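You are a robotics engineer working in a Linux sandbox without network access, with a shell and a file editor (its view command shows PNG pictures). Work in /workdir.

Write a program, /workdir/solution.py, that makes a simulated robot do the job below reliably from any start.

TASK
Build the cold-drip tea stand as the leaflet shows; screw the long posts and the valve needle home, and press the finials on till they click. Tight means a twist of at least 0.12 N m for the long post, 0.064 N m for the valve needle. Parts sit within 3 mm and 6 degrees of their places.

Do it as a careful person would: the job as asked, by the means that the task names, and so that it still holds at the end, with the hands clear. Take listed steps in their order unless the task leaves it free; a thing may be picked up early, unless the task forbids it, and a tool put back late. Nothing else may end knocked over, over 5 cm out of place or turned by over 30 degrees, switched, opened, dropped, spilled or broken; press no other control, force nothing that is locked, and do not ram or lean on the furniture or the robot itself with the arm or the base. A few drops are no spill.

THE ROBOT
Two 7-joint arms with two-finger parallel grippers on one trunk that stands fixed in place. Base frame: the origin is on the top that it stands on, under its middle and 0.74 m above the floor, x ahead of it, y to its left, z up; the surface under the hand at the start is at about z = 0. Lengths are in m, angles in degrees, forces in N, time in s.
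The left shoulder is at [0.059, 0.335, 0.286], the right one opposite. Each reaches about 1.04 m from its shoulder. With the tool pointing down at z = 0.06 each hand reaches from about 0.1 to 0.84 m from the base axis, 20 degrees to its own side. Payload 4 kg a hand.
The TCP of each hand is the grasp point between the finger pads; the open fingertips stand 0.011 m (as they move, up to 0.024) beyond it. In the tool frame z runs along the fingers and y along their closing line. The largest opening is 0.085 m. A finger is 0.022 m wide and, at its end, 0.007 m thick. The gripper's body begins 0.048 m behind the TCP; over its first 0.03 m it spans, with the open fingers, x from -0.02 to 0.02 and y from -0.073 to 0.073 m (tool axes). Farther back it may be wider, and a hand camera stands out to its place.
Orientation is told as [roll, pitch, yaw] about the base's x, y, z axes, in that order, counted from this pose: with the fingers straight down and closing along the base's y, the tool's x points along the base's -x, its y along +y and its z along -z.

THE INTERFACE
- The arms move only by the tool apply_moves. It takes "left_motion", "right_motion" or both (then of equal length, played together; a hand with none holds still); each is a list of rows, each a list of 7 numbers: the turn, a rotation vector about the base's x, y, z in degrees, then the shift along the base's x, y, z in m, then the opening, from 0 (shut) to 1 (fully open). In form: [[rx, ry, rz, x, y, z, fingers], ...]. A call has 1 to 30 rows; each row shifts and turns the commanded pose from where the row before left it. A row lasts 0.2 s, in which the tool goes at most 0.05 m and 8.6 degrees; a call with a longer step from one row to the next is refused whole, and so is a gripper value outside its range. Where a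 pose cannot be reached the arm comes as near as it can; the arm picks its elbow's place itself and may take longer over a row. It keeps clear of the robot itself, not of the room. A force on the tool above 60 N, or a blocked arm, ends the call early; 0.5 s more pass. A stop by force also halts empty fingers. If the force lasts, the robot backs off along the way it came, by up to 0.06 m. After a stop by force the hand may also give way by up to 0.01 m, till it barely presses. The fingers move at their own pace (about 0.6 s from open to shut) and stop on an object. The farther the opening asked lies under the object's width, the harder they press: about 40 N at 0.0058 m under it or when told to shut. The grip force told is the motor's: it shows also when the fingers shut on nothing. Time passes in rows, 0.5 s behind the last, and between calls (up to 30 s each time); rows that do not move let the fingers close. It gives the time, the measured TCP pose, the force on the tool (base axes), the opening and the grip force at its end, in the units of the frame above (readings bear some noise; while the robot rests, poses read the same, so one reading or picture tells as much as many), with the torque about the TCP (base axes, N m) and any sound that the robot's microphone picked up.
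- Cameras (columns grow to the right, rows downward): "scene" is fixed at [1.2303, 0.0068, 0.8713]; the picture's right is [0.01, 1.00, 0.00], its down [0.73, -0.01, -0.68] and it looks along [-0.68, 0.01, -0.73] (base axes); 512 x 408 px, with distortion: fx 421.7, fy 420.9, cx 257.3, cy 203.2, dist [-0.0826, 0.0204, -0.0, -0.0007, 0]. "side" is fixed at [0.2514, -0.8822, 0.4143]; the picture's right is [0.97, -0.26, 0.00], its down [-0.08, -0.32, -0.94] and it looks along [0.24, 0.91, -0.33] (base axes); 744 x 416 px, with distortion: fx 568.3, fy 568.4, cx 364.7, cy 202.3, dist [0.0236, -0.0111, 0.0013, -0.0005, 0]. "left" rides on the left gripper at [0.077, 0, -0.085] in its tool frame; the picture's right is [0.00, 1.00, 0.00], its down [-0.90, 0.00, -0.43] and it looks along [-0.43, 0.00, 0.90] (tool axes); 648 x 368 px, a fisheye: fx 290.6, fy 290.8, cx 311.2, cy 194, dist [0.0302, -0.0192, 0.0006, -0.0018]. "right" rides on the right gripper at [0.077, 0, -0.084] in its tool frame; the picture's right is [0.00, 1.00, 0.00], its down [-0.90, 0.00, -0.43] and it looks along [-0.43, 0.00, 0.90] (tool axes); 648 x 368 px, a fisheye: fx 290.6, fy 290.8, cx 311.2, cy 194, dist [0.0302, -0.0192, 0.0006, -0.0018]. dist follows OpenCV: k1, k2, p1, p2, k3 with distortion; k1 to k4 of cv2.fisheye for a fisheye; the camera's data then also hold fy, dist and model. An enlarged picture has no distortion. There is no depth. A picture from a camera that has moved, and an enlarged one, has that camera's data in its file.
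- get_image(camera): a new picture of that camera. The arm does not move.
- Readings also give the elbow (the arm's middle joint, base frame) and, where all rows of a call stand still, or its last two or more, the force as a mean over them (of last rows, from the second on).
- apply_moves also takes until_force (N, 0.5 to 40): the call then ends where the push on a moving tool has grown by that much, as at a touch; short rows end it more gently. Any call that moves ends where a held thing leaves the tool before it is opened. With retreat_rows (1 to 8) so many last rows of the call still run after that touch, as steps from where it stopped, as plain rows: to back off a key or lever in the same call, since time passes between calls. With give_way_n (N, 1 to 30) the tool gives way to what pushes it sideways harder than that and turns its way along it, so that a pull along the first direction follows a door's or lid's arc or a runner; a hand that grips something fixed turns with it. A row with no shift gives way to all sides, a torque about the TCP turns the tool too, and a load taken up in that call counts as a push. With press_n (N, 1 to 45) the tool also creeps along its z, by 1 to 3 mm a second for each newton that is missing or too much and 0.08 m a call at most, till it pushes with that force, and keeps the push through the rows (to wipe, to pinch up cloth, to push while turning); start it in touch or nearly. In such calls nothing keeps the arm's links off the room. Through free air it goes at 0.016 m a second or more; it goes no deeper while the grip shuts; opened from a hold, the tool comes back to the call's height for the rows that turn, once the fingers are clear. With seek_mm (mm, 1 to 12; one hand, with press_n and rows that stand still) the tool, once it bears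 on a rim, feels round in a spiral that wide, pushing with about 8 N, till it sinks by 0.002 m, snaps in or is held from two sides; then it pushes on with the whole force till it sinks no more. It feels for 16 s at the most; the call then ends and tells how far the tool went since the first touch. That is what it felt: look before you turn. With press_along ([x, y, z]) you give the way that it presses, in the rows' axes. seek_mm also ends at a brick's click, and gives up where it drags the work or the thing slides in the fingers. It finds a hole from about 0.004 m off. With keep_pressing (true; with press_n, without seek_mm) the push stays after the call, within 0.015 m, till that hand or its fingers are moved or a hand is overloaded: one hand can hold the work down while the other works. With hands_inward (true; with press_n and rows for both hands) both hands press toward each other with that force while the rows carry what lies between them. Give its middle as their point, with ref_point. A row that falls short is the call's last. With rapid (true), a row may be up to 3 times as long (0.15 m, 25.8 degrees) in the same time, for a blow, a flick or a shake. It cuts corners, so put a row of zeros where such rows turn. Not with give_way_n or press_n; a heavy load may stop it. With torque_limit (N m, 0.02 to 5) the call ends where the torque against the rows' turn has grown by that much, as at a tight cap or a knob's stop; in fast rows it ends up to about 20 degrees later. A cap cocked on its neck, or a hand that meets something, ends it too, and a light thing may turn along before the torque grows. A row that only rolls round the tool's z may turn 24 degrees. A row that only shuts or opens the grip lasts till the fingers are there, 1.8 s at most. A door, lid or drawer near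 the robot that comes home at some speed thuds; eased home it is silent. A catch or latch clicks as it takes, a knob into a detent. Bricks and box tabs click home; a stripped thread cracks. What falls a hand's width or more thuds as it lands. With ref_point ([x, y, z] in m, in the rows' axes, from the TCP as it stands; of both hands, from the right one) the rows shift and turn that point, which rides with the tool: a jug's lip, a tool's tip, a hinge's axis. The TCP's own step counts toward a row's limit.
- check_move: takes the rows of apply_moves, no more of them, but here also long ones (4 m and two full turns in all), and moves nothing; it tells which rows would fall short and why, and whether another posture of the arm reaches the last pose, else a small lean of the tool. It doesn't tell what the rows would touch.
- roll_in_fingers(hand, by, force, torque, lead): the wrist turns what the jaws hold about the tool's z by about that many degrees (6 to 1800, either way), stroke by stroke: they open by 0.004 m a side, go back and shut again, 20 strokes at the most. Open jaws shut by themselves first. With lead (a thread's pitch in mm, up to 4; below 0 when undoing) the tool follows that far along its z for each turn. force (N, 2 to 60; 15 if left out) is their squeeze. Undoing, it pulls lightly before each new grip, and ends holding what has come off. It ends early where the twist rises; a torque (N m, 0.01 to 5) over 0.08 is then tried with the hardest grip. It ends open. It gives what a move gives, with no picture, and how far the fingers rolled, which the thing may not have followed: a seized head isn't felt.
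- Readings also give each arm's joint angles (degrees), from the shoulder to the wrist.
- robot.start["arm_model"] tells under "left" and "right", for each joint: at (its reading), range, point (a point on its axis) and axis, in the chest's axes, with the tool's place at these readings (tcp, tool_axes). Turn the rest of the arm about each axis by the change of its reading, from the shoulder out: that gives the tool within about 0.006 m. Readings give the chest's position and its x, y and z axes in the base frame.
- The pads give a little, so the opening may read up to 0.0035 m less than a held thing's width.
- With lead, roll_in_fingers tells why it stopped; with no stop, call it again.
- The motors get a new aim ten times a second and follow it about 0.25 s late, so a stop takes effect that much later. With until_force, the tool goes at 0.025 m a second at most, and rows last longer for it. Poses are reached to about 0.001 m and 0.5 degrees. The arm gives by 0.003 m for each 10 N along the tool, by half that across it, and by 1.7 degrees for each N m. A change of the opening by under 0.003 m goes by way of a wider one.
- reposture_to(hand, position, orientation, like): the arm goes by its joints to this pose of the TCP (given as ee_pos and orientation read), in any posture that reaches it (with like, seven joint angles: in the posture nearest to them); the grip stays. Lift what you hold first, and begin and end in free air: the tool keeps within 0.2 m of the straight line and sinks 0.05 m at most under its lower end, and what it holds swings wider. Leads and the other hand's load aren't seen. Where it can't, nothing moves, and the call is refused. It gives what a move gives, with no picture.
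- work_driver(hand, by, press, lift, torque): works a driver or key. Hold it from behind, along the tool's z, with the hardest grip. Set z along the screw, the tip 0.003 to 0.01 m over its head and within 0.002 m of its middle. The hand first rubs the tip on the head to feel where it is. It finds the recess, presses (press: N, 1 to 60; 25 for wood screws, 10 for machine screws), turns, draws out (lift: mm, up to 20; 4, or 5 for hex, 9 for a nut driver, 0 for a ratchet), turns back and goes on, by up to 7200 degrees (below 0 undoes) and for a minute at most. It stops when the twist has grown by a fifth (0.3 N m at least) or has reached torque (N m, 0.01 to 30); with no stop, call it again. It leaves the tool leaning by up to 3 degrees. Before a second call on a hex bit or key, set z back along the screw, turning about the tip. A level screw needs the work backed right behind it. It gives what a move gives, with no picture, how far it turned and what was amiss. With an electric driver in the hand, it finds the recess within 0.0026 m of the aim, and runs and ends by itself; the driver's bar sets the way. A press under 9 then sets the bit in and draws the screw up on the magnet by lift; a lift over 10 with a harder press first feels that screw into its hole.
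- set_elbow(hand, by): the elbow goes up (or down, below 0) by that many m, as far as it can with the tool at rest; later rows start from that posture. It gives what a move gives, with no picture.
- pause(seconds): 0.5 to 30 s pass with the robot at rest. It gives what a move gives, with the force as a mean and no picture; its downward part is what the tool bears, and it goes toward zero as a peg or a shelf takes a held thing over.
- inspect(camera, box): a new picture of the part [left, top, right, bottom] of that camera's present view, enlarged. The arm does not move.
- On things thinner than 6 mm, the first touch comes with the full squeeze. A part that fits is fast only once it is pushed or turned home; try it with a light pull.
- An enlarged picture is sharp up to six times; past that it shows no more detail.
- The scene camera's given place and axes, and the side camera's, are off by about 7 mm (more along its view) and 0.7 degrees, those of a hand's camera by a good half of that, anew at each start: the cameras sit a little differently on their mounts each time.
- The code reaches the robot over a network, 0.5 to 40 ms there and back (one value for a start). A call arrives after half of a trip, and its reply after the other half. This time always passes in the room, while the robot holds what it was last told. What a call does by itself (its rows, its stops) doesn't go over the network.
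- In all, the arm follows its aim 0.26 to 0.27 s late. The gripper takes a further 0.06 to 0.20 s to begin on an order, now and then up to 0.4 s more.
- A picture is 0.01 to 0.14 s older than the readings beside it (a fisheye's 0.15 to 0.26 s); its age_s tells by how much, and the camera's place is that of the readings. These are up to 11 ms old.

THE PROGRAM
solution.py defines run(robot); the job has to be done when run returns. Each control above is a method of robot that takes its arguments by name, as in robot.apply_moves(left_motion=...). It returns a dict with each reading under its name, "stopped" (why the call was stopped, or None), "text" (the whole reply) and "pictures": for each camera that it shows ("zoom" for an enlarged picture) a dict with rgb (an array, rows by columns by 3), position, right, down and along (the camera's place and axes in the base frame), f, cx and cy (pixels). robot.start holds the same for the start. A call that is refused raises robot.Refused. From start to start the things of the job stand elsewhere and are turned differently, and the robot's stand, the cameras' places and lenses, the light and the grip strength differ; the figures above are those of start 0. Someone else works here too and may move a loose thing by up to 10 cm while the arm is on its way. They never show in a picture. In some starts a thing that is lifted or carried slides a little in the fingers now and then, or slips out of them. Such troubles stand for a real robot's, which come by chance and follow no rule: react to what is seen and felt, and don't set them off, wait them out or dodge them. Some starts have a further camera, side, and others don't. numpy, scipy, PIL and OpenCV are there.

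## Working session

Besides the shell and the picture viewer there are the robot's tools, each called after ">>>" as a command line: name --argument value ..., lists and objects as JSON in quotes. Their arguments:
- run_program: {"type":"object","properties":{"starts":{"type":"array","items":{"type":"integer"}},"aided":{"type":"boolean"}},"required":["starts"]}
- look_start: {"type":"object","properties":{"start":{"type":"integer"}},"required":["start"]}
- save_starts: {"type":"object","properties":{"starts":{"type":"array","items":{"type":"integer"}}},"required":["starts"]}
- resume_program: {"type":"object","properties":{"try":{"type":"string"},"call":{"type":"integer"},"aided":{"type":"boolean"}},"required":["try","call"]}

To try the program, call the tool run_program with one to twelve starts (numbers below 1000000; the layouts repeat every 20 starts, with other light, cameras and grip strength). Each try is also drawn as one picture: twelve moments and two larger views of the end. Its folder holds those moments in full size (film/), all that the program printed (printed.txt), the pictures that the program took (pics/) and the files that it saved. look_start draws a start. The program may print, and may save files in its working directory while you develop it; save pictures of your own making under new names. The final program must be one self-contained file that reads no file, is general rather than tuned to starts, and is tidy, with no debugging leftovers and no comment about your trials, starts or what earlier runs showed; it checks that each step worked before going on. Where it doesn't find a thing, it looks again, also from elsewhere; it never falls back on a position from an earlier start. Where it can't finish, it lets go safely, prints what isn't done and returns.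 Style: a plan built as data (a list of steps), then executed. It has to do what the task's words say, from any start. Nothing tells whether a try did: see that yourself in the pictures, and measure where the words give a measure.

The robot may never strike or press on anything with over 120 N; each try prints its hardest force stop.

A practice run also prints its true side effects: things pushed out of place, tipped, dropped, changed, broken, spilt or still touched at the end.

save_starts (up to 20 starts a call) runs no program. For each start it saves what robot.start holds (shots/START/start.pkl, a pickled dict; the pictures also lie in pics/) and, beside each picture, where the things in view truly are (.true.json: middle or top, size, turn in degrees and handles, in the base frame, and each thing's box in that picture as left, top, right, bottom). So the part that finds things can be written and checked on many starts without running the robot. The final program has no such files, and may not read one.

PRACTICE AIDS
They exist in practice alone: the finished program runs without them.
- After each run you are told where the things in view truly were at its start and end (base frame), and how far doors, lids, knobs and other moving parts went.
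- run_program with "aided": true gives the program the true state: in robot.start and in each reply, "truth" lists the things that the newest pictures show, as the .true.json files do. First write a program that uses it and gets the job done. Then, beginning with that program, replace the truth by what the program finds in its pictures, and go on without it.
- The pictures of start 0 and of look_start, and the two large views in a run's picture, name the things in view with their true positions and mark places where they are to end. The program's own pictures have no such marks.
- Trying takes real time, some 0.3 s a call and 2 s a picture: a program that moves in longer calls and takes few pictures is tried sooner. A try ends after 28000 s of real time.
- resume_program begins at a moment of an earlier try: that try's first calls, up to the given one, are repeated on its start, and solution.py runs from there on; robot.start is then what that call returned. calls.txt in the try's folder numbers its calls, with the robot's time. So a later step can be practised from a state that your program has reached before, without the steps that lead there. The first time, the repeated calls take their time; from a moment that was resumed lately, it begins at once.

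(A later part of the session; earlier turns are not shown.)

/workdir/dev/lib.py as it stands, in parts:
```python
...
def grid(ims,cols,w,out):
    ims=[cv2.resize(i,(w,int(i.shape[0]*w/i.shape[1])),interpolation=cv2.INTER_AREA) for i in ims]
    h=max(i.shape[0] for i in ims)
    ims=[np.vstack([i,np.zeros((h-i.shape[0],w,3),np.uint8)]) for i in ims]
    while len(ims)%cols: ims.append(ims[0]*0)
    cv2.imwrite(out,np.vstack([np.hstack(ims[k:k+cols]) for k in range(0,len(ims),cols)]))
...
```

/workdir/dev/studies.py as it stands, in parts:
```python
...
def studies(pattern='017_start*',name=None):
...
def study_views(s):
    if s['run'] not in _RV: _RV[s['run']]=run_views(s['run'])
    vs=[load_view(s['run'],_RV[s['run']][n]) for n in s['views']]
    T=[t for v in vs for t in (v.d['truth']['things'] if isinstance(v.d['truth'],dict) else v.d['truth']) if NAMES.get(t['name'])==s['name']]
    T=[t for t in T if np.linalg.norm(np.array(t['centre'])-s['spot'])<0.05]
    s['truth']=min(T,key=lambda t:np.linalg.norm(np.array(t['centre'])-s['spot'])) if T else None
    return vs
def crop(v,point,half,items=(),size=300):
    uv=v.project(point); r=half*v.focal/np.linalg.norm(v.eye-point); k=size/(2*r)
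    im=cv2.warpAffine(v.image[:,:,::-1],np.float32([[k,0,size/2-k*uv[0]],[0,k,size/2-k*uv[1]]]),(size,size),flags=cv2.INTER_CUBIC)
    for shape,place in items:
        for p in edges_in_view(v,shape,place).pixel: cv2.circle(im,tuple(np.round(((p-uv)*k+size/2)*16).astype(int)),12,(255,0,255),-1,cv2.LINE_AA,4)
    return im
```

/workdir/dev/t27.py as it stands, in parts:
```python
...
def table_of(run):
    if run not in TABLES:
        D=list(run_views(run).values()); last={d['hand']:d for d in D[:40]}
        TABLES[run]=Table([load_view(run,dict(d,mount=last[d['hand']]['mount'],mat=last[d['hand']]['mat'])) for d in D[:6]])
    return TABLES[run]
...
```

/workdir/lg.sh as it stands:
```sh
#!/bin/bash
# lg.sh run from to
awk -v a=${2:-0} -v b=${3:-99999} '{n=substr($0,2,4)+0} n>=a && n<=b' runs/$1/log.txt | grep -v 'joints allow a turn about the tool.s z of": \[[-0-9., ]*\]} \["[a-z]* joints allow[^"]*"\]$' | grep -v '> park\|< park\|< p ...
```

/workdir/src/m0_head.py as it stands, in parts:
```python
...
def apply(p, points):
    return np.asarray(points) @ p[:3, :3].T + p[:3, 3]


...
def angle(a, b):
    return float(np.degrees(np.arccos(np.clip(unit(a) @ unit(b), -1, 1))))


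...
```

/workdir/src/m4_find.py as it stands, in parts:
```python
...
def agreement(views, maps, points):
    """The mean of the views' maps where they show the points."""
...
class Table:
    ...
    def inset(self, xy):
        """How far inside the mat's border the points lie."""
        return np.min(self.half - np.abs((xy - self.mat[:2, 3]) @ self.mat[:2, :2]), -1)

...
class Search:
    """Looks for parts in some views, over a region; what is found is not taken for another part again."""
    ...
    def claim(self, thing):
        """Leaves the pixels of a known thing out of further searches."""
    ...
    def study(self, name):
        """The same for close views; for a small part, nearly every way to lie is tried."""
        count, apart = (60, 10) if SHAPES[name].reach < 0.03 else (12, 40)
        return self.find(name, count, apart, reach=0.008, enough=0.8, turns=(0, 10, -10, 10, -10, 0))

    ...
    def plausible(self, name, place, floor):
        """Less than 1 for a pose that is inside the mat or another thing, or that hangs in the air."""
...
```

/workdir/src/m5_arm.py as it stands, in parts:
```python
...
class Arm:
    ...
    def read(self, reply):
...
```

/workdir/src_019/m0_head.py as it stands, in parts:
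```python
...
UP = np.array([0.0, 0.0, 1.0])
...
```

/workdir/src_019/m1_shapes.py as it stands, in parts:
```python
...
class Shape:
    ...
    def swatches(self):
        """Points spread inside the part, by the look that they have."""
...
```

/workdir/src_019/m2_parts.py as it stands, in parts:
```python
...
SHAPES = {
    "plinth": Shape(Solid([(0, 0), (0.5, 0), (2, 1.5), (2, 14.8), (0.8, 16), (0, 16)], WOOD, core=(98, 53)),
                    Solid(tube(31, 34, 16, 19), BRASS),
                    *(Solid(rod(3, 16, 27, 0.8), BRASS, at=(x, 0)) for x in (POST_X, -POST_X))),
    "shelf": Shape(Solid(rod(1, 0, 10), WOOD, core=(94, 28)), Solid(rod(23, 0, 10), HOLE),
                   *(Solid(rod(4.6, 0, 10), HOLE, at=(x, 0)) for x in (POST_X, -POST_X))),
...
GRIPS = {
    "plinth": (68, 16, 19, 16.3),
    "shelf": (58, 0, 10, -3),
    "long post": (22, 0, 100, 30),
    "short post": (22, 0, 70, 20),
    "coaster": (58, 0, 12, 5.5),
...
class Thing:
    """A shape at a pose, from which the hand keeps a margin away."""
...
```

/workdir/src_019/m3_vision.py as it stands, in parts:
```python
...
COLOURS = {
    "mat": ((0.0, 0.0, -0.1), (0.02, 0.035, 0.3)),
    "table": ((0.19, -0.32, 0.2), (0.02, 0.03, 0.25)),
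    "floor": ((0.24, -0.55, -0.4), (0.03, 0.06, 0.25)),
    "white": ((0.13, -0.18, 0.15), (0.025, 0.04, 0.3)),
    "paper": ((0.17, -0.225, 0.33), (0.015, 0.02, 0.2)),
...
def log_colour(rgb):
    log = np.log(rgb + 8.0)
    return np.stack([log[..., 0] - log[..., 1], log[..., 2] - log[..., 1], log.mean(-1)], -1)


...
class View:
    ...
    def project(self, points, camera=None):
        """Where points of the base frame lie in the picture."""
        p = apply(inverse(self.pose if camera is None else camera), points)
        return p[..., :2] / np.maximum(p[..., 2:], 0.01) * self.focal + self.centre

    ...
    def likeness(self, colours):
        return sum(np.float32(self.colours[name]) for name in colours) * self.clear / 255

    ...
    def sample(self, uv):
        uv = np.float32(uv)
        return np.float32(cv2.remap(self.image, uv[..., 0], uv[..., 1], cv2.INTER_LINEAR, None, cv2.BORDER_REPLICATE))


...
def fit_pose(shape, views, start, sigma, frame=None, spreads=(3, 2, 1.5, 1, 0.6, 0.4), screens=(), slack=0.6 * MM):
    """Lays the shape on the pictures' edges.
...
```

```bash
cd /workdir && cat > dev/t28.py <<'E'
# all hypotheses of a study
exec(open('/workdir/dev/t27.py').read().split("S=studies")[0])
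S=studies(sys.argv[1]+'_start*'); ims=[]
for k in map(int,sys.argv[2:]):
    s=S[k]; vs=study_views(s); t=s['truth']; spot=s['spot'][:2]; name=s['name']; shape=SHAPES[name]
    d=vs[-1].d; things=[Thing(n,p) for n,p in d['things'] if n in GRIPS]
    things=[x for x in things if not (x.name==s['name'] and np.linalg.norm(x.middle-s['spot'])<0.003)]
    built=things[len(things)-d['built']:] if d['built'] else []; h=max(0.04,shape.reach)
    search=Search(vs,table_of(s['run']),spot-h,spot+h,0.002,[(b.shape,b.pose) for b in built])
    for x in things: search.claim(x)
    R=[]; j=search.judge
    def judge(name,maps,rest,reach):
        r=j(name,maps,rest,reach); R.append((r[0],rest,r[1])); return r
    search.judge=judge; search.study(name); R.sort(key=lambda r:-r[0]); print(k,s['run'],len(R),t['tilt'],t['centre'])
    shown=R[:2]+[r for r in R if r[1].level and r[1].place[2,2]>0][:3]
    for sc,a,b in shown:
        print(f"  s{sc:.2f} T{angle(a.place[:3,2],UP):.0f}->T{angle(b.place[:3,2],UP):.0f} floor{a.floor} start e{((apply(a.place,shape.middle)-t['centre'])*1000).round(1)} e{((apply(b.place,shape.middle)-t['centre'])*1000).round(1)} plaus{search.plausible(name,b.place,b.floor)} inset{search.table.inset(b.place[:2,3])*1000:.1f} q",[round(fit_pose(shape,[v],b.place,[2,2,0,0,0,2],spreads=(1.2,.8,.6)).quality,2) for v in vs])
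    c=np.array(t['centre']); r=shape.reach*1.4
    ims+=[crop(v,c,r,[(shape,p)],size=270) for p in (shown[0][2].place,shown[2][2].place) for v in (vs*3)[:3]]
grid(ims,6,270,'pics/sv.png')
E
OMP_NUM_THREADS=1 python3 dev/t28.py 019 82 86 83 30 92
```

```text
82 019_start153 104 0 [0.298, -0.283, 0.02]
  s0.66 T25->T24 floor0.01 start e[-0.1 -1.5  3.3] e[-0.  -1.5  3.2] plaus1.0 inset-1.2 q [np.float64(0.79), np.float64(0.73), np.float64(0.83)]
  s0.66 T28->T25 floor0.01 start e[-0.2 -1.4  3.5] e[-0.1 -1.5  3.3] plaus1.0 inset-1.0 q [np.float64(0.78), np.float64(0.74), np.float64(0.81)]
  s0.62 T0->T0 floor0.01 start e[  0.   -1.  -10.2] e[-0.2 -1.5 -0.1] plaus1.0 inset-2.2 q [np.float64(0.85), np.float64(0.89), np.float64(0.53)]
  s0.35 T0->T0 floor0.0 start e[  0.   -1.  -10.2] e[ -0.7  -1.6 -10.1] plaus0.7 inset-2.7 q [np.float64(0.82), np.float64(0.57), np.float64(0.42)]
86 019_start153 4 0 [0.298, -0.283, 0.02]
  s0.86 T0->T0 floor0.01 start e[  0.    0.  -10.2] e[-0.1 -0.1 -0.1] plaus1.0 inset-1.1 q [np.float64(0.97), np.float64(0.95), np.float64(0.9)]
  s0.49 T27->T26 floor0.0 start e[  0.    0.  -10.2] e[-0.9 -1.  -6.7] plaus1.0 inset1.9 q [np.float64(0.7), np.float64(0.44), np.float64(0.52)]
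  s0.86 T0->T0 floor0.01 start e[  0.    0.  -10.2] e[-0.1 -0.1 -0.1] plaus1.0 inset-1.1 q [np.float64(0.97), np.float64(0.95), np.float64(0.9)]
  s0.39 T0->T0 floor0.0 start e[  0.    0.  -10.2] e[  0.    0.1 -10.1] plaus0.7 inset-0.9 q [np.float64(0.82), np.float64(0.58), np.float64(0.57)]
83 019_start153 28 0 [0.742, 0.294, 0.048]
  s0.34 T0->T0 floor0.01 start e[ -1.8  -1.8 -10.5] e[ 1.   1.1 -0.5] plaus1.0 inset16.9 q [np.float64(0.67), np.float64(0.65), np.float64(0.35)]
  s0.16 T180->T180 floor0.01 start e[  2.2   0.2 -10.5] e[ 2.7  7.2 -0.5] plaus1.0 inset11.4 q [np.float64(0.18), np.float64(0.38), np.float64(0.21)]
  s0.34 T0->T0 floor0.01 start e[ -1.8  -1.8 -10.5] e[ 1.   1.1 -0.5] plaus1.0 inset16.9 q [np.float64(0.67), np.float64(0.65), np.float64(0.35)]
30 019_start143 25 0 [0.82, 0.105, 0.048]
  s0.45 T0->T0 floor0.01 start e[ -3.8  -1.8 -10.5] e[-0.4 -0.2 -0.5] plaus1.0 inset20.5 q [np.float64(0.77), np.float64(0.79), np.float64(0.89)]
  s0.16 T180->T180 floor0.01 start e[  4.2   2.2 -10.5] e[ 4.5  4.  -0.5] plaus1.0 inset20.0 q [np.float64(0.26), np.float64(0.37), np.float64(0.22)]
  s0.45 T0->T0 floor0.01 start e[ -3.8  -1.8 -10.5] e[-0.4 -0.2 -0.5] plaus1.0 inset20.5 q [np.float64(0.77), np.float64(0.79), np.float64(0.89)]
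92 019_start153 28 0 [0.742, 0.294, 0.048]
  s0.50 T0->T0 floor0.01 start e[ -0.8  -2.8 -10.5] e[-0.7 -0.5 -0.5] plaus1.0 inset19.2 q [np.float64(0.89), np.float64(0.63), np.float64(0.62)]
  s0.21 T180->T180 floor0.01 start e[ -0.8  -2.8 -10.5] e[-1.9  1.  -0.5] plaus1.0 inset19.1 q [np.float64(0.52), np.float64(0.21), np.float64(0.22)]
  s0.50 T0->T0 floor0.01 start e[ -0.8  -2.8 -10.5] e[-0.7 -0.5 -0.5] plaus1.0 inset19.2 q [np.float64(0.89), np.float64(0.63), np.float64(0.62)]
```

View /workdir/pics/sv.png

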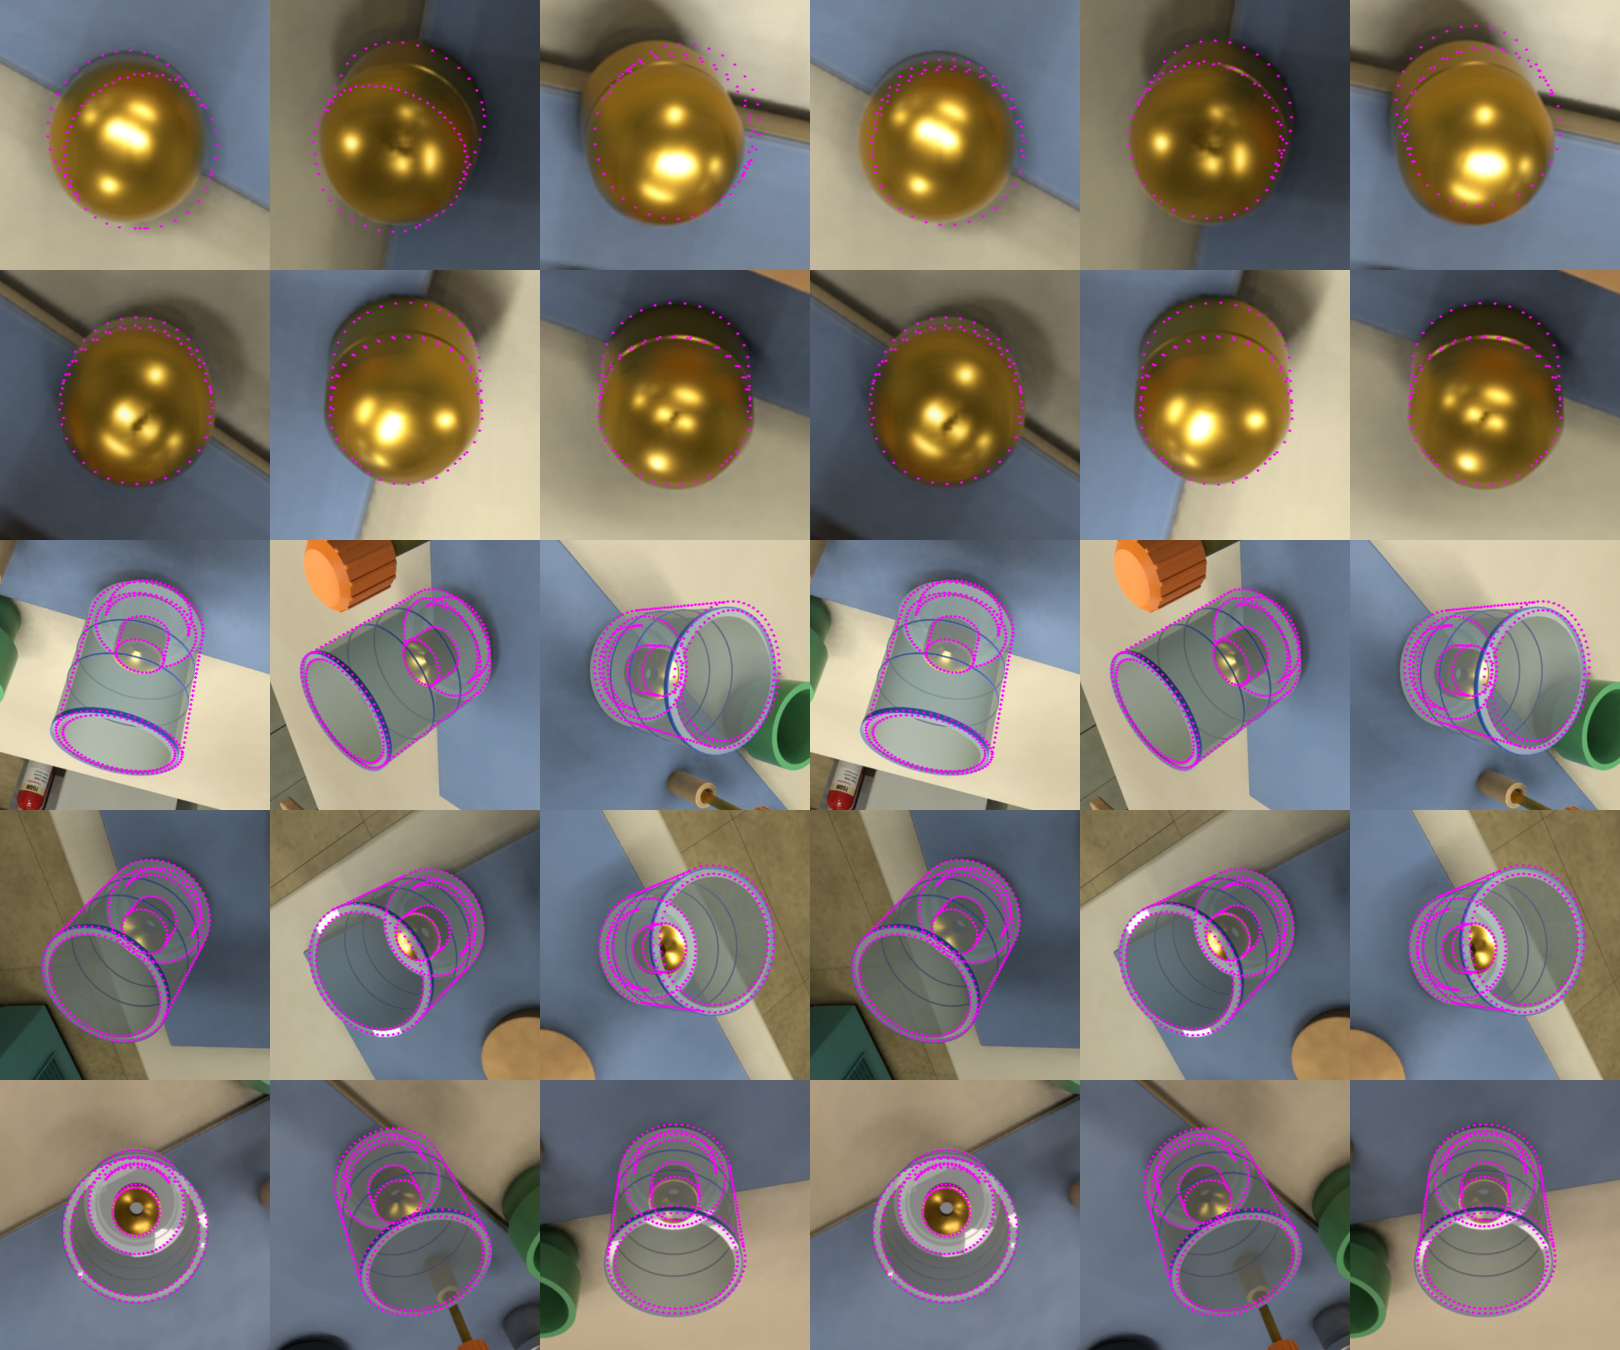

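```bash
cd /workdir && cat > dev/t40.py <<'E'
exec(open('/workdir/dev/t27.py').read().split("S=studies")[0])
S=studies('01[89]_start*',name=sys.argv[1]); shape=SHAPES[sys.argv[1]]
for s in S:
    vs=study_views(s); t=s['truth']
    if not t: continue
    spot=s['spot'][:2]; h=max(0.04,shape.reach)
    search=Search(vs,table_of(s['run']),spot-h,spot+h,0.002,[]); place,score=search.study(s['name'])
    if place is None: continue
    for look,pts in list(shape.swatches.items())[:1]:
        P=apply(place,pts); c={k:agreement(vs,[v.likeness([k]) for v in vs],P).mean() for k in COLOURS}
        raw=np.concatenate([ (log_colour(v.sample(v.project(P)[None])[0])-v.camera.mat_colour) for v in vs])
        print(s['run'][-3:],s['views'][0],f"s{score:.2f} T{t['tilt']}",{k:round(float(x),2) for k,x in c.items() if x>0.05},np.median(raw,0).round(2),raw.std(0).round(2))
E
OMP_NUM_THREADS=1 python3 dev/t40.py tank
```

```text
124 589 s0.58 T0 {'mat': 0.14, 'steel': 0.09, 'glass': 0.58} [ 0.05 -0.11 -0.07] [0.07 0.17 0.21]
125 543 s0.73 T0 {'mat': 0.09, 'steel': 0.14, 'glass': 0.62} [ 0.06 -0.13 -0.13] [0.07 0.22 0.29]
141 271 s0.60 T0 {'white': 0.15, 'steel': 0.08, 'glass': 0.55, 'orange': 0.05} [ 0.07 -0.15 -0.07] [0.18 0.28 0.22]
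143 183 s0.45 T0 {'mat': 0.08, 'white': 0.12, 'steel': 0.25, 'glass': 0.39} [ 0.07 -0.17 -0.2 ] [0.08 0.18 0.21]
146 69 s0.43 T90 {'white': 0.14, 'steel': 0.15, 'glass': 0.53} [ 0.07 -0.17 -0.11] [0.05 0.07 0.19]
146 98 s0.45 T90 {'white': 0.28, 'steel': 0.07, 'glass': 0.53} [ 0.07 -0.17  0.06] [0.04 0.07 0.2 ]
146 160 s0.44 T90 {'white': 0.13, 'steel': 0.17, 'glass': 0.53} [ 0.07 -0.18 -0.14] [0.04 0.06 0.22]
148 211 s0.57 T0 {'mat': 0.08, 'white': 0.1, 'steel': 0.12, 'glass': 0.57} [ 0.06 -0.14 -0.1 ] [0.07 0.16 0.24]
151 181 s0.62 T0 {'mat': 0.07, 'white': 0.1, 'steel': 0.15, 'glass': 0.54} [ 0.07 -0.14 -0.14] [0.07 0.2  0.23]
153 60 s0.35 T0 {'white': 0.09, 'steel': 0.21, 'glass': 0.52} [ 0.05 -0.18 -0.13] [0.07 0.14 0.21]
153 189 s0.50 T0 {'mat': 0.08, 'white': 0.18, 'steel': 0.13, 'glass': 0.5} [ 0.07 -0.15 -0.09] [0.06 0.15 0.22]
155 151 s0.56 T0 {'mat': 0.08, 'white': 0.07, 'steel': 0.26, 'glass': 0.47} [ 0.07 -0.14 -0.19] [0.05 0.12 0.22]
159 231 s0.61 T0 {'mat': 0.07, 'white': 0.06, 'steel': 0.22, 'glass': 0.53} [ 0.06 -0.13 -0.21] [0.06 0.16 0.2 ]
```

```bash
cd /workdir && for r in 019_start141 019_start148; do W=170 ./lg.sh $r 0 135 | grep "post\|take_stock" | grep -v "fit " | head -50; done
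```

```text
[ 48 64.9] > take_stock list6
[ 48 64.9] > study long post(404.1,148.1,5.2 z=(-0.415,0.254,0.874) h150.0)s0.26
[ 58 109.2] found long post(404.1,148.1,5.2 z=(-0.415,0.254,0.874) h150.0)s0.00 tilt29
[ 58 109.2] truth short post [ -0.2 8.7 -27.6] yaw -136.0 tilt 61 z [-0.001, 0.061]
[ 58 109.2] > study short post(251.6,-80.9,10.0 h0.4)s0.31
[ 67 120.0] found short post(251.1,-80.0,10.0 h0.1)s0.42 tilt0
[ 67 120.0] truth long post [-0.1 -1. 16.5] yaw 45.0 tilt 0 z [0.01, 0.13]
[ 98 165.9] > study long post(339.1,214.4,12.4 z=(0.701,-0.713,-0.014) h142.4)s0.25
[ 107 178.1] found long post(339.1,214.4,12.4 z=(0.701,-0.713,-0.014) h142.4)s0.00 tilt91
[ 107 178.1] truth short post [-2.2 0.4 18.5] yaw -136.0 tilt 61 z [-0.001, 0.061]
[ 128 201.1] > study short post(403.3,148.2,5.8 z=(-0.431,0.306,0.849) h149.6)s0.29
[ 46 57.7] > take_stock list6
[ 46 57.7] > study long post(340.2,-191.7,10.0 h0.1)s0.20
[ 56 102.5] found long post(340.2,-191.7,10.0 h0.1)s0.00 tilt0
[ 56 102.5] truth short post [ 4.8 0.7 -16. ] yaw 161.0 tilt 0 z [0.01, 0.097]
[ 77 131.7] > study long post(345.2,-189.8,10.0 h-0.0)s0.22
[ 86 144.6] found long post(345.2,-189.8,10.0 h-0.0)s0.00 tilt0
[ 86 144.6] truth short post [ -0.2 -1.2 -16. ] yaw 161.0 tilt 0 z [0.01, 0.097]
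[ 107 166.0] < take_stock = None cpu57.9
[ 107 166.0] long post(385.3,-250.3,10.0 h-0.0)s0.80 tilt0
[ 107 166.0] long post(385.6,-180.0,10.0 h0.7)s0.77 tilt0
[ 107 166.0] short post(345.2,-190.7,10.0 h-0.3)s0.63 tilt0
[ 107 166.0] short post(460.5,-47.4,10.0 h-0.1)s0.64 tilt0
[ 128 213.0] SAY Not done: long post, long post, coaster, beaker, shelf, dripper, strainer, spreader, short post, short post, shelf, finial, finial, tank, needle, lid
```

```bash
cd /workdir && cat dev/t4.py; cat dev/fake.py
```

```text
exec(open('/workdir/dev/lib.py').read())
import time,resource
ORDER=['plinth','shelf','shelf','dripper','spreader','needle','coaster','long post','long post','beaker','lid','short post','short post','strainer','tank','finial','finial']
def check(i,V,tag=''):
    t0=time.time()
    mat=Table(V); L=find_leaflet(V)
    S=Search(V,mat,*WORK_AREA,0.004,[]); S.claim(L); tr=truth(i); line=f'{i}:'; items=[]; sc=[]
    parts=[Thing(n) for n in ORDER]; S.assign(parts,.19)
    for p in parts:
        n,P,s=p.name,p.pose,p.score
        if not s: line+=f' [{n} NONE]'; continue
        items.append((SHAPES[n],P)); c=apply(P,SHAPES[n].middle); tilt=angle(P[:3,2],UP); sc.append(int(s*100))
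        if n=='needle':
            if tilt>6: line+=f' [needle {np.round(c,3)} T{tilt:.0f}]'
            continue
        t=min((t for t in tr if t['kind']==n),key=lambda t:np.linalg.norm(c-t['centre'])); e=np.linalg.norm(c-t['centre'])*1000
        if e>4 or abs(tilt-t['tilt'])>6: line+=f" [{n} e{e:.0f} T{tilt:.0f}/{t['tilt']} s{s:.2f}]"
    print(line,'|',*sc,f'{time.time()-t0:.0f}s {resource.getrusage(0).ru_maxrss//1024}MB',flush=True)
    grid([draw(v,items)[:520] for v in V],3,648,f'pics/det{i}.png')
for a in sys.argv[1:]:
    if a.isdigit(): check(int(a),calibrated(int(a))[1][:6])
    else:
        D=list(run_views(a).values()); last={d['hand']:d for d in D[:12]+[d for d in D[12:18]]}
        V=[load_view(a,dict(d,mount=last[d['hand']]['mount'],mat=last[d['hand']]['mat'])) for d in D[:6]]
        check(int(a.split('start')[1])%20,V)
# the planner against a kinematic stand-in for the robot
exec(open('/workdir/dev/lib.py').read())
import time
SC=pickle.load(open('/workdir/dev/scenes.pkl','rb'))
class Fake:
    Refused=RuntimeError
    def __init__(s,i):
        s.start=pickle.load(open(f'/workdir/shots/{i}/start.pkl','rb'))
        s.K={h:Kinematics(s.start,h) for h in HANDS}; s.q={h:np.radians(s.start[h+'_joint angles']) for h in HANDS}
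        s.cmd={h:s.K[h].forward(s.q[h])[0] for h in HANDS}; s.w={h:.085 for h in HANDS}; s.part=0; s.turned=0; s.stops=0; s.q7=[]; s.t=0; s.n=0; s.rep=0
        s.start.update(s.reply()); s.floor=None
    def reply(s,stopped=None):
        r=dict(stopped=stopped,text='',clock=s.t); s.n+=1
        for h in HANDS:
            T=s.K[h].forward(s.q[h])[0]
            r.update({h+'_ee_pos':T[:3,3],h+'_orientation':Rotation.from_matrix((T@DOWN)[:3,:3]).as_euler('xyz',degrees=True),h+'_joint angles':np.degrees(s.q[h]),h+'_grip_width':s.w[h],h+'_force':[0,0,0],h+'_torque':[0,0,0],h+'_gripper_force':0})
        return r
    def apply_moves(s,left_motion=None,right_motion=None,until_force=None,rapid=False,press_n=None,torque_limit=None,**kw):
        h='left' if left_motion else 'right'; rows=left_motion or right_motion; assert len(rows)<=30
        for r in rows:
            assert np.linalg.norm(r[3:6])<=.05 and np.linalg.norm(r[:3])<=(25.8 if rapid else 8.6),r
            nxt=nudged(s.cmd[h],np.r_[r[3:6],np.radians(r[:3])])
            if until_force and 0<-r[5]<0.0021 and r is rows[-2 if len(rows)>1 else -1] and r[6]==0: return s.reply("on the row's line")
            if torque_limit:
                if s.turned>1200 and abs(r[2])>1: s.stops+=1; s.turned*=s.stops%2; return s.reply('the torque grew')
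                s.turned+=-r[2]; s.q7.append(np.degrees(s.q[h][6]))
            s.cmd[h]=nxt; s.t+=max(.2,np.linalg.norm(r[3:6])/.025 if until_force else 0)
            for _ in range(4): s.q[h]=np.clip(s.q[h]+s.K[h].step(s.q[h],s.cmd[h])[0],*np.radians(s.start["arm_model"][h]["range"]).T)
            s.w[h]=max(r[6]*.085,s.part if r[6]==0 else 0)
        s.t+=.5
        if os.environ.get('Q'): print('   ',h,len(rows),'rapid' if rapid else '',torque_limit or '',np.degrees(s.q[h]).round(),(s.cmd[h][:3,3]*1000).round(),round(distance(s.cmd[h],s.K[h].forward(s.q[h])[0])*1000))
        r=s.reply(); r['heard']='snap'
        return r
    def check_move(s,**kw): return dict(text='ok')
    def reposture_to(s,hand,position,orientation,like):
        s.q[hand]=np.radians(like); s.cmd[hand]=s.K[hand].forward(s.q[hand])[0]; s.t+=4; s.rep+=1; return s.reply()
def look(s,point,radius): s.robot.pics=getattr(s.robot,'pics',0)+1; return 'view'
Arm.look=look
class Dry(Builder):
    def __init__(s,robot,i,spin=None):
        super().__init__(robot); s.robot=robot; s.i=i; s.log=[]; s.spin=spin
    def get_bearings(s,names):
        for arm in s.arms: arm.rise_to(.37)
        n=len(s.overview(0)); d=SC[s.i]
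        T=Table.__new__(Table); T.__dict__.update(d['table']); T.things=[Thing("table", np.eye(4), margin=0.0), Thing("mat", T.mat, Shape(Solid(rod(1, -20, MAT_TOP / MM), ("mat",), core=T.half / MM)), margin=0.0)]
        c=T.outline[:,0]; T.inward=unit(np.roll(c,-1,0)-c)[:,::-1]*[-1,1]; T.edges=np.sum(c*T.inward,1)
        s.table=T; s.leaflet=Thing('leaflet',d['leaflet'],margin=6*MM)
        P=[p for k,p in d['parts'] if k=='plinth'][0]
        s.log.append(f'views {n}')
        for arm in s.arms: s.calibrate_on(arm,Thing('plinth',P),FAR_STATIONS)
        s.loose=[Thing(k,p) for k,p in d['parts']]
        for t in s.loose:
            t.known=t.tilt<6 and t.name!='finial'
            if t.name=='needle': s.fixtures.append(Thing("holder", standing(t.pose[:3, 3])))
            if s.spin is not None and 80<t.tilt<100 or s.spin is not None and t.tilt==76: t.pose=tipped(t.shape,t.pose,'z',s.spin)
    def calibrate_on(s,arm,plinth,stations):
        n=len(s.views(arm, plinth.pose[:3, 3], 0.14, stations, heading(arm.home @ DOWN))); s.log[-1]+=f' c{n}'; return n>1
    def confirm(s,arm,part): arm.look(0,0); s.robot.part=part.width; return True
    def search(s,views,*a,**k):
        if len(views)<3: s.log.append(f'(study {len(views)})')
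        class S:
            def study(_,*a,**k): return s.studying.pose,.9
        return S()
    def study(s,part): s.studying=part; super().study(part)
    def measure_load(s,arm,view): pass
    def measure_seat(s,job,view,place): return moved(s.built[0].pose@job.step.seat,UP*job.step.thread*MM*(job.stage<FAST))
    def take_stock(s,*a): raise RuntimeError('stock')
    def take_hold(s,arm,part,grasp):
        c=min(s.room(arm,without=part).clearance(column(grasp.tool,STANDOFF),tool_cloud(grasp.opening)),default=.02)
        r=super().take_hold(arm,part,grasp)
        s.log.append(f"{part.name[:5]}:{arm.hand[0].upper()}{grasp.tilt or ''}"+('' if grasp.opening-part.width>.012 or grasp.opening==WIDEST else 'n')+('' if r else '?'))
        if VERB: print(part.name,arm.hand,grasp.tilt,'held',(grasp.held[:3,3]*1000).round(1),'clear',round(c*1000,1),np.degrees(arm.joints).round())
        return r
    def room_inward(s,arm,start):
        r=super().room_inward(arm,start); w=s.table.off_the_brink(arm.load.middle[:2])[1]
        if w>0.02 or r.any(): s.log[-1]+=f'<{np.linalg.norm(r)*100:.0f}/{w*100:.0f}>'
        return r
    def room_to_turn(s,*a):
        r=super().room_to_turn(*a)
        if r!=[-296,296]: s.log.append(f'(span {r})')
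        return r
    def set_down(s,arm,targets):
        part=arm.load; super().set_down(arm,targets); s.log.append(f'(down T{part.tilt:.0f})')
def fit_pose(shape,views,start,*a,**k): return Fit(start,1.0,1.0)
def certainty(*a): return 1.0
VERB=os.environ.get('V')
if __name__=='__main__':
  for a in sys.argv[1:]:
    i=int(a); t=time.time(); R=Fake(i); b=Dry(R,i,float(os.environ['SPIN']) if 'SPIN' in os.environ else None)
    for step in PLAN:
        if not b.carry_out(step): b.log.append('FAILED '+step.part); break
    b.finish(); print(i,*b.log,f'| robot {R.t:.0f}s calls {R.n} pics {R.pics} rep {R.rep} q7 {min(R.q7,default=0):.0f}..{max(R.q7,default=0):.0f} cpu {time.time()-t:.0f}s',flush=True)
```

```bash
cd /workdir && W=170 ./lg.sh 019_start141 48 161 | grep -v "apply\|fit \|look" | head -50; W=170 ./lg.sh 019_start148 46 108 | grep -v "apply\|fit \|look" | head -50; sed -i 's/for d in D\[:12\]+\[d for d in D\[12:18\]\]/for d in D[:40]/' dev/t4.py; OMP_NUM_THREADS=1 python3 dev/t4.py 019_start141 019_start148
```

```text
[ 48 64.9] < calibrate . [view42,view45,view48] (484.3,53.8,10.0 h44.8) = (484.1,53.5,10.0 h44.7)
[ 48 64.9] mount [-0.36 1.81 -2.65] [0.17 0.1 0.01]
[ 48 64.9] truth stand plinth [-0.1 -0.5 0.5] yaw 45.0 tilt 0 z [0.01, 0.037]
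[ 48 64.9] < calibrate_on right plinth(484.3,53.8,10.0 h44.8)s1.00 [[0.400,-90],[0.290,0],[0.310,90]] = True
[ 48 64.9] > take_stock list6
[ 48 64.9] > study long post(404.1,148.1,5.2 z=(-0.415,0.254,0.874) h150.0)s0.26
[ 58 109.2] < study = None cpu2.0
[ 58 109.2] found long post(404.1,148.1,5.2 z=(-0.415,0.254,0.874) h150.0)s0.00 tilt29
[ 58 109.2] truth short post [ -0.2 8.7 -27.6] yaw -136.0 tilt 61 z [-0.001, 0.061]
[ 58 109.2] > study short post(251.6,-80.9,10.0 h0.4)s0.31
[ 67 120.0] < study = None
[ 67 120.0] found short post(251.1,-80.0,10.0 h0.1)s0.42 tilt0
[ 67 120.0] truth long post [-0.1 -1. 16.5] yaw 45.0 tilt 0 z [0.01, 0.13]
[ 67 120.0] > study shelf(433.7,-243.6,20.0 h42.1)s0.34
[ 77 135.7] < study = None cpu1.7
[ 77 135.7] found shelf(433.3,-243.6,20.0 h44.6)s0.57 tilt0
[ 77 135.7] truth stand shelf [-0.3 0.6 -0. ] yaw 45.0 tilt 0 z [0.02, 0.03]
[ 98 165.9] > study long post(339.1,214.4,12.4 z=(0.701,-0.713,-0.014) h142.4)s0.25
[ 107 178.1] < study = None cpu1.7
[ 107 178.1] found long post(339.1,214.4,12.4 z=(0.701,-0.713,-0.014) h142.4)s0.00 tilt91
[ 107 178.1] truth short post [-2.2 0.4 18.5] yaw -136.0 tilt 61 z [-0.001, 0.061]
[ 119 193.7] repos L n1 d[0 0 0] -> [471.7 455. 391.8] [ 0.1 0. -163. ] w85.3 g0 F[-0.3 -0.6 0.1] Tz-0.01 
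[ 128 201.1] > study short post(403.3,148.2,5.8 z=(-0.431,0.306,0.849) h149.6)s0.29
[ 138 236.3] < study = None cpu1.0
[ 138 236.3] found short post(406.2,145.2,9.8 z=(-0.616,0.621,0.485) h135.4)s0.55 tilt61
[ 138 236.3] truth short post [-0.4 -0.2 -0.9] yaw -136.0 tilt 61 z [-0.001, 0.061]
[ 138 236.3] < take_stock = None cpu51.2
[ 138 236.3] plinth(484.4,53.3,10.0 h45.3)s0.68 tilt0
[ 138 236.3] long post(202.2,-130.0,10.0 h0.0)s0.60 tilt0
[ 138 236.3] long post(252.4,-80.3,10.0 h0.3)s0.56 tilt0
[ 138 236.3] coaster(635.7,-40.4,10.0 h-0.2)s0.81 tilt0
[ 138 236.3] beaker(583.2,-109.1,10.0 h-0.1)s0.50 tilt0
[ 138 236.3] shelf(434.0,-242.6,20.0 h44.6)s0.55 tilt0
[ 138 236.3] dripper(719.8,90.3,10.0 h-0.1)s0.80 tilt0
[ 138 236.3] strainer(585.0,372.0,0.0 h0.1)s0.59 tilt0
[ 138 236.3] spreader(674.1,291.6,10.0 h0.0)s0.87 tilt0
[ 138 236.3] short post(123.8,-118.6,0.0 h-0.3)s0.62 tilt0
[ 138 236.3] short post(406.2,145.2,9.8 z=(-0.616,0.621,0.485) h135.4)s0.55 tilt61
[ 138 236.3] shelf(372.8,-180.6,20.0 h44.5)s0.55 tilt0
[ 138 236.3] finial(552.1,-181.1,10.0 h-0.0)s0.68 tilt0
[ 138 236.3] finial(271.0,-334.9,0.0 h-0.1)s0.57 tilt0
[ 138 236.3] tank(795.6,165.8,10.0 h-0.2)s0.57 tilt0
[ 138 236.3] needle(772.2,225.1,10.1 z=(-0.005,-0.008,1.000) h0.0)s0.56 tilt1
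[ 138 236.3] lid(822.9,287.3,-0.0 h-0.1)s0.69 tilt0
[ 138 236.3] < get_bearings = None cpu61.6
[ 138 236.3] > lay_plinth 
[ 147 249.0] < calibrate . [view141,view144,view147] (484.4,53.3,10.0 h45.3) = (484.3,52.9,10.0 h44.7)
[ 147 249.0] mount [ 1.36 -0.16 -3.01] [-0.13 -0.16 -0.1 ]
[ 147 249.0] truth stand plinth [-0.3 0.1 0.5] yaw 45.0 tilt 0 z [0.01, 0.037]
[ 147 249.0] < calibrate_on right plinth(484.4,53.3,10.0 h45.3)s0.68 [[0.170,90],[0.170,0],[0.170,-90]] = True
[ 46 57.7] < calibrate . [view40,view43,view46] (489.1,103.7,10.0 h84.6) = (488.4,104.4,10.0 h85.3)
[ 46 57.7] mount [-1.3 0.97 6.95] [0.25 0.26 0.16]
[ 46 57.7] truth stand plinth [ 0.6 -0.4 0.5] yaw -95.0 tilt 0 z [0.01, 0.037]
[ 46 57.7] < calibrate_on right plinth(489.1,103.7,10.0 h84.6)s1.00 [[0.400,-90],[0.290,0],[0.310,90]] = True
[ 46 57.7] > take_stock list6
[ 46 57.7] > study long post(340.2,-191.7,10.0 h0.1)s0.20
[ 56 102.5] < study = None cpu1.3
[ 56 102.5] found long post(340.2,-191.7,10.0 h0.1)s0.00 tilt0
[ 56 102.5] truth short post [ 4.8 0.7 -16. ] yaw 161.0 tilt 0 z [0.01, 0.097]
[ 77 131.7] > study long post(345.2,-189.8,10.0 h-0.0)s0.22
[ 86 144.6] < study = None cpu1.2
[ 86 144.6] found long post(345.2,-189.8,10.0 h-0.0)s0.00 tilt0
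[ 86 144.6] truth short post [ -0.2 -1.2 -16. ] yaw 161.0 tilt 0 z [0.01, 0.097]
[ 98 158.6] repos L n1 d[0 0 0] -> [472.4 454.3 392.5] [ -0.2 0.1 -163.1] w85.4 g0 F[ 0.2 0.5 -0.6] Tz0.02 
[ 107 166.0] < take_stock = None cpu57.9
[ 107 166.0] plinth(489.7,103.2,10.0 h84.4)s0.62 tilt0
[ 107 166.0] long post(385.3,-250.3,10.0 h-0.0)s0.80 tilt0
[ 107 166.0] long post(385.6,-180.0,10.0 h0.7)s0.77 tilt0
[ 107 166.0] coaster(636.2,86.0,10.0 h-0.3)s0.53 tilt0
[ 107 166.0] beaker(648.4,5.5,10.0 h-0.6)s0.49 tilt0
[ 107 166.0] shelf(627.6,-165.1,20.0 h90.0)s0.76 tilt0
[ 107 166.0] dripper(391.7,276.6,10.0 h-0.2)s0.71 tilt0
[ 107 166.0] strainer(469.1,437.5,10.0 h0.1)s0.69 tilt0
[ 107 166.0] spreader(310.0,352.4,-0.0 h-0.0)s0.80 tilt0
[ 107 166.0] short post(345.2,-190.7,10.0 h-0.3)s0.63 tilt0
[ 107 166.0] short post(460.5,-47.4,10.0 h-0.1)s0.64 tilt0
[ 107 166.0] shelf(539.1,-165.2,20.0 h90.1)s0.74 tilt0
[ 107 166.0] finial(321.5,-275.7,0.0 h0.0)s0.62 tilt0
[ 107 166.0] finial(365.9,48.2,10.0 h0.1)s0.46 tilt0
[ 107 166.0] tank(517.1,275.5,10.0 h1.0)s0.54 tilt0
[ 107 166.0] needle(538.6,404.4,10.1 z=(-0.010,0.018,1.000) h0.2)s0.44 tilt1
[ 107 166.0] lid(655.9,239.5,10.0 h-0.0)s0.49 tilt0
[ 107 166.0] < get_bearings = None cpu66.5
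[ 107 166.0] > lay_plinth 
1: [long post e276 T29/0 s0.26] [short post e134 T0/0 s0.31] [finial e3 T0/94 s0.57] | 60 46 34 67 81 60 55 47 25 39 67 39 31 69 45 56 48 25s 160MB
8: [long post e46 T0/0 s0.20] [short post e42 T0/0 s0.42] [finial e3 T24/30 s0.55] | 53 60 55 49 72 48 44 72 20 46 54 47 41 53 54 45 54 30s 160MB
```

View /workdir/pics/det1.png

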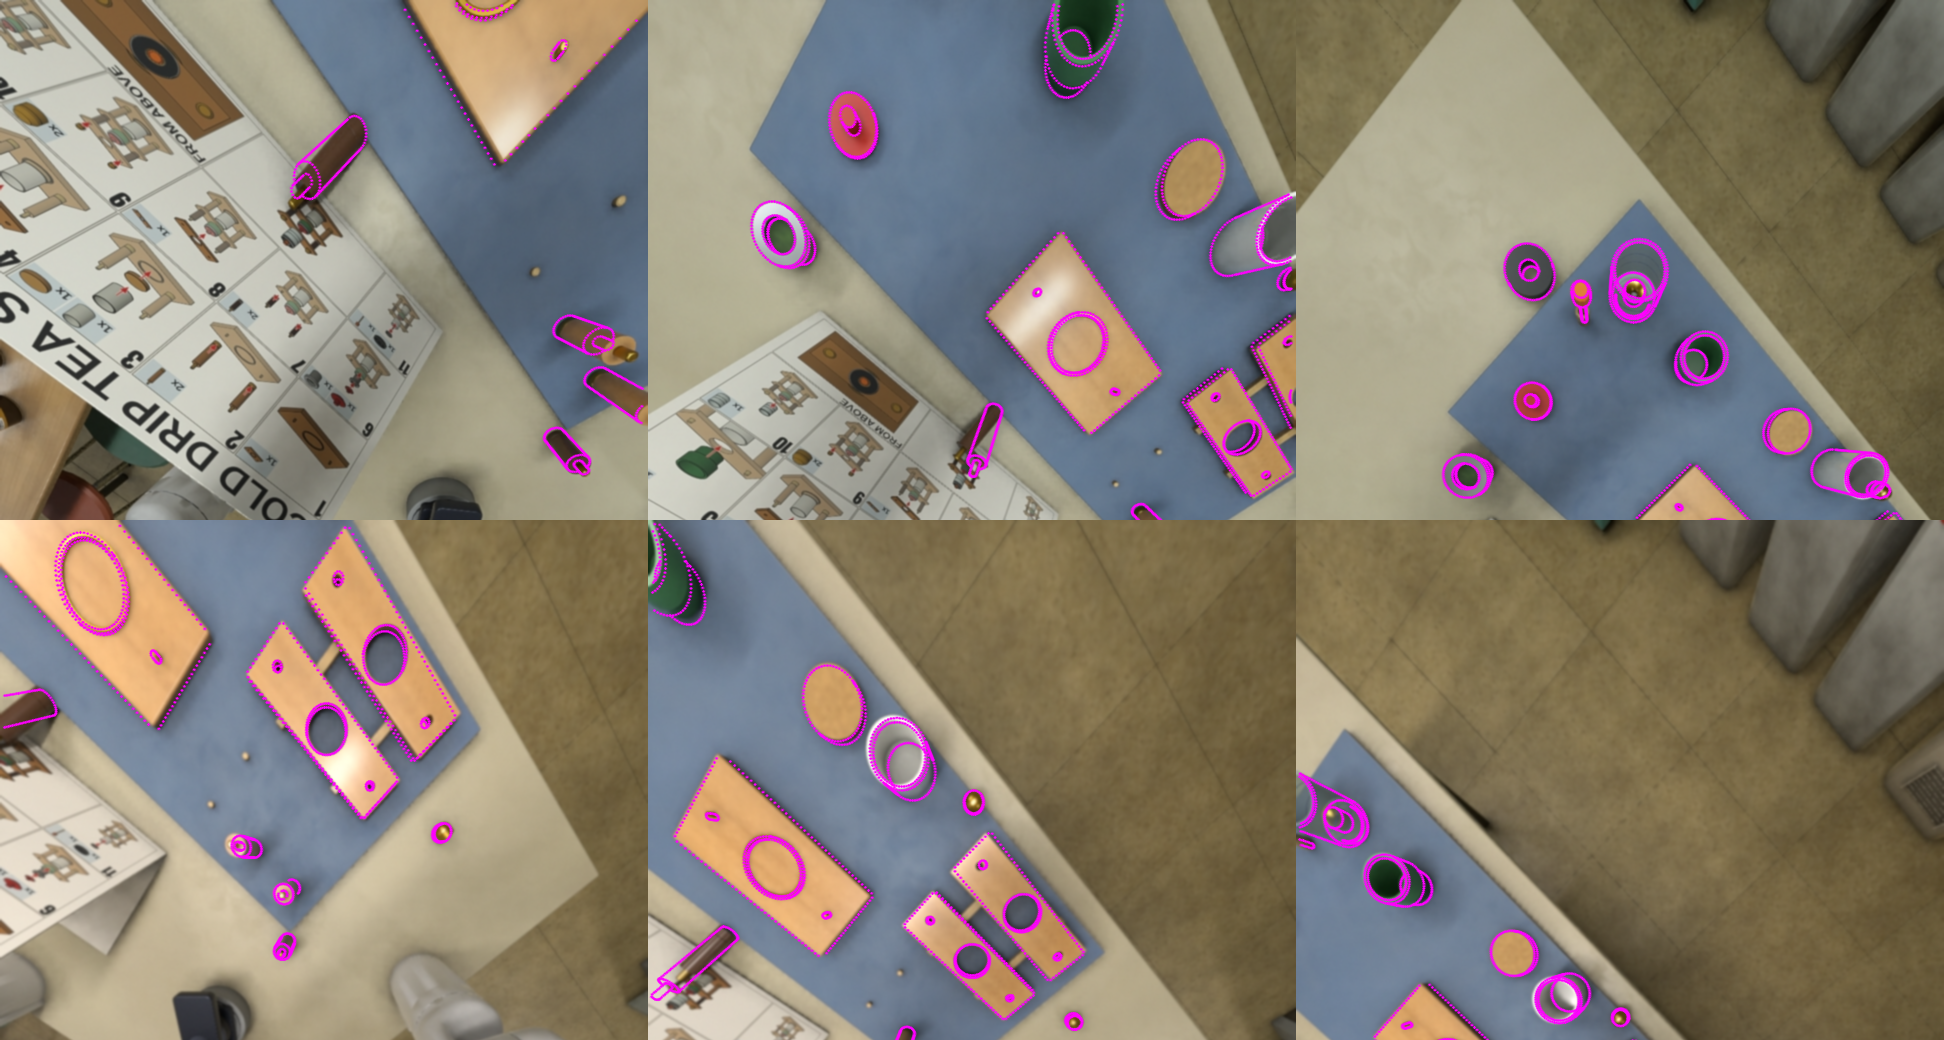

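```bash
cd /workdir && cat > dev/t41.py <<'E'
src=open('/workdir/dev/t4.py').read()
exec(src.split("for a in sys.argv")[0])
_j=Search.judge; _f=Search.find
def judge(s,name,maps,rest,reach):
    r=_j(s,name,maps,rest,reach)
    if 'post' in name and r[0]>0.15: print('      ',name,f'{r[0]:.2f}',(r[1].place[:3,3]*1000).round(),f'T{angle(r[1].place[:3,2],UP):.0f}')
    return r
def find(s,name,*a,**k):
    r=_f(s,name,*a,**k); print(name,f'{r[1]:.2f}',r[0] is not None and (r[0][:3,3]*1000).round(),'claimed',len(s.taken)); return r
Search.judge=judge; Search.find=find
exec("for a in sys.argv"+src.split("for a in sys.argv")[1])
E
OMP_NUM_THREADS=1 python3 dev/t41.py 019_start148 019_start141 | grep "post"
```

```text
       long post 0.17 [507. 109.  10.] T0
long post 0.17 [507. 109.  10.] claimed 2
       long post 0.17 [507. 109.  10.] T0
long post 0.17 [507. 109.  10.] claimed 2
       short post 0.44 [ 345. -189.   10.] T0
       short post 0.40 [ 385. -249.   10.] T0
       short post 0.42 [ 385. -179.   10.] T0
       short post 0.17 [ 328. -219.   15.] T29
       short post 0.15 [ 388. -256.   15.] T29
short post 0.44 [ 345. -189.   10.] claimed 2
       short post 0.44 [ 345. -189.   10.] T0
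       short post 0.40 [ 385. -249.   10.] T0
       short post 0.42 [ 385. -179.   10.] T0
       short post 0.17 [ 328. -219.   15.] T29
       short post 0.15 [ 388. -256.   15.] T29
short post 0.44 [ 345. -189.   10.] claimed 2
       short post 0.33 [ 340. -191.   10.] T0
       short post 0.40 [ 385. -249.   10.] T0
       short post 0.42 [ 385. -179.   10.] T0
       short post 0.16 [ 328. -219.   15.] T29
       short post 0.15 [ 388. -256.   15.] T29
short post 0.42 [ 385. -179.   10.] claimed 11
       short post 0.33 [ 340. -191.   10.] T0
       short post 0.40 [ 385. -249.   10.] T0
       short post 0.42 [ 385. -179.   10.] T0
       short post 0.16 [ 328. -219.   15.] T29
       short post 0.15 [ 388. -256.   15.] T29
short post 0.42 [ 385. -179.   10.] claimed 11
       short post 0.40 [ 385. -249.   10.] T0
       short post 0.32 [ 340. -191.   10.] T0
       short post 0.48 [460. -47.  10.] T0
       short post 0.16 [ 328. -219.   15.] T29
       short post 0.15 [ 388. -256.   15.] T29
short post 0.48 [460. -47.  10.] claimed 12
       long post 0.73 [ 385. -249.   10.] T0
long post 0.73 [ 385. -249.   10.] claimed 16
       long post 0.20 [ 340. -192.   10.] T0
       long post 0.16 [ 327. -219.   16.] T31
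long post 0.20 [ 340. -192.   10.] claimed 17
8: [long post e46 T0/0 s0.20] [short post e42 T0/0 s0.42] [finial e3 T24/30 s0.55] | 53 60 55 49 72 48 44 72 20 46 54 47 41 53 54 45 54 31s 153MB
long post 0.12 [ 515. -195.   23.] claimed 5
long post 0.12 [ 515. -195.   23.] claimed 5
       short post 0.39 [ 124. -120.    0.] T0
       short post 0.21 [ 126. -118.   10.] T0
       short post 0.24 [ 135. -130.    2.] T13
       short post 0.31 [252. -81.  10.] T0
       short post 0.16 [368. 197.  11.] T88
       short post 0.26 [410. 145.  11.] T88
       short post 0.23 [403. 147.   5.] T27
       short post 0.23 [403. 148.   6.] T30
short post 0.39 [ 124. -120.    0.] claimed 6
       short post 0.39 [ 124. -120.    0.] T0
       short post 0.21 [ 126. -118.   10.] T0
       short post 0.24 [ 135. -130.    2.] T13
       short post 0.31 [252. -81.  10.] T0
       short post 0.16 [368. 197.  11.] T88
       short post 0.26 [410. 145.  11.] T88
       short post 0.23 [403. 147.   5.] T27
       short post 0.23 [403. 148.   6.] T30
short post 0.39 [ 124. -120.    0.] claimed 6
       short post 0.39 [ 124. -120.    0.] T0
       short post 0.21 [ 126. -118.   10.] T0
       short post 0.24 [ 135. -130.    2.] T13
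       short post 0.31 [252. -81.  10.] T0
       short post 0.16 [368. 197.  11.] T88
       short post 0.26 [410. 145.  11.] T88
       short post 0.23 [403. 147.   5.] T27
       short post 0.23 [403. 148.   6.] T30
short post 0.39 [ 124. -120.    0.] claimed 12
       short post 0.31 [252. -81.  10.] T0
       short post 0.16 [368. 197.  11.] T88
       short post 0.26 [410. 145.  11.] T88
       short post 0.23 [403. 147.   5.] T27
       short post 0.26 [ 202. -131.   10.] T0
       short post 0.23 [403. 148.   6.] T30
short post 0.31 [252. -81.  10.] claimed 13
       short post 0.31 [252. -81.  10.] T0
       short post 0.16 [368. 197.  11.] T88
       short post 0.26 [410. 145.  11.] T88
       short post 0.23 [403. 147.   5.] T27
       short post 0.26 [ 202. -131.   10.] T0
       short post 0.23 [403. 148.   6.] T30
short post 0.31 [252. -81.  10.] claimed 14
       long post 0.48 [ 202. -131.   10.] T0
       long post 0.17 [339. 214.  13.] T91
       long post 0.26 [404. 148.   5.] T29
long post 0.48 [ 202. -131.   10.] claimed 16
       long post 0.17 [339. 214.  13.] T91
       long post 0.26 [404. 148.   5.] T29
long post 0.26 [404. 148.   5.] claimed 17
1: [long post e276 T29/0 s0.26] [short post e134 T0/0 s0.31] [finial e3 T0/94 s0.57] | 60 46 34 67 81 60 55 47 25 39 67 39 31 69 45 56 48 27s 165MB
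```

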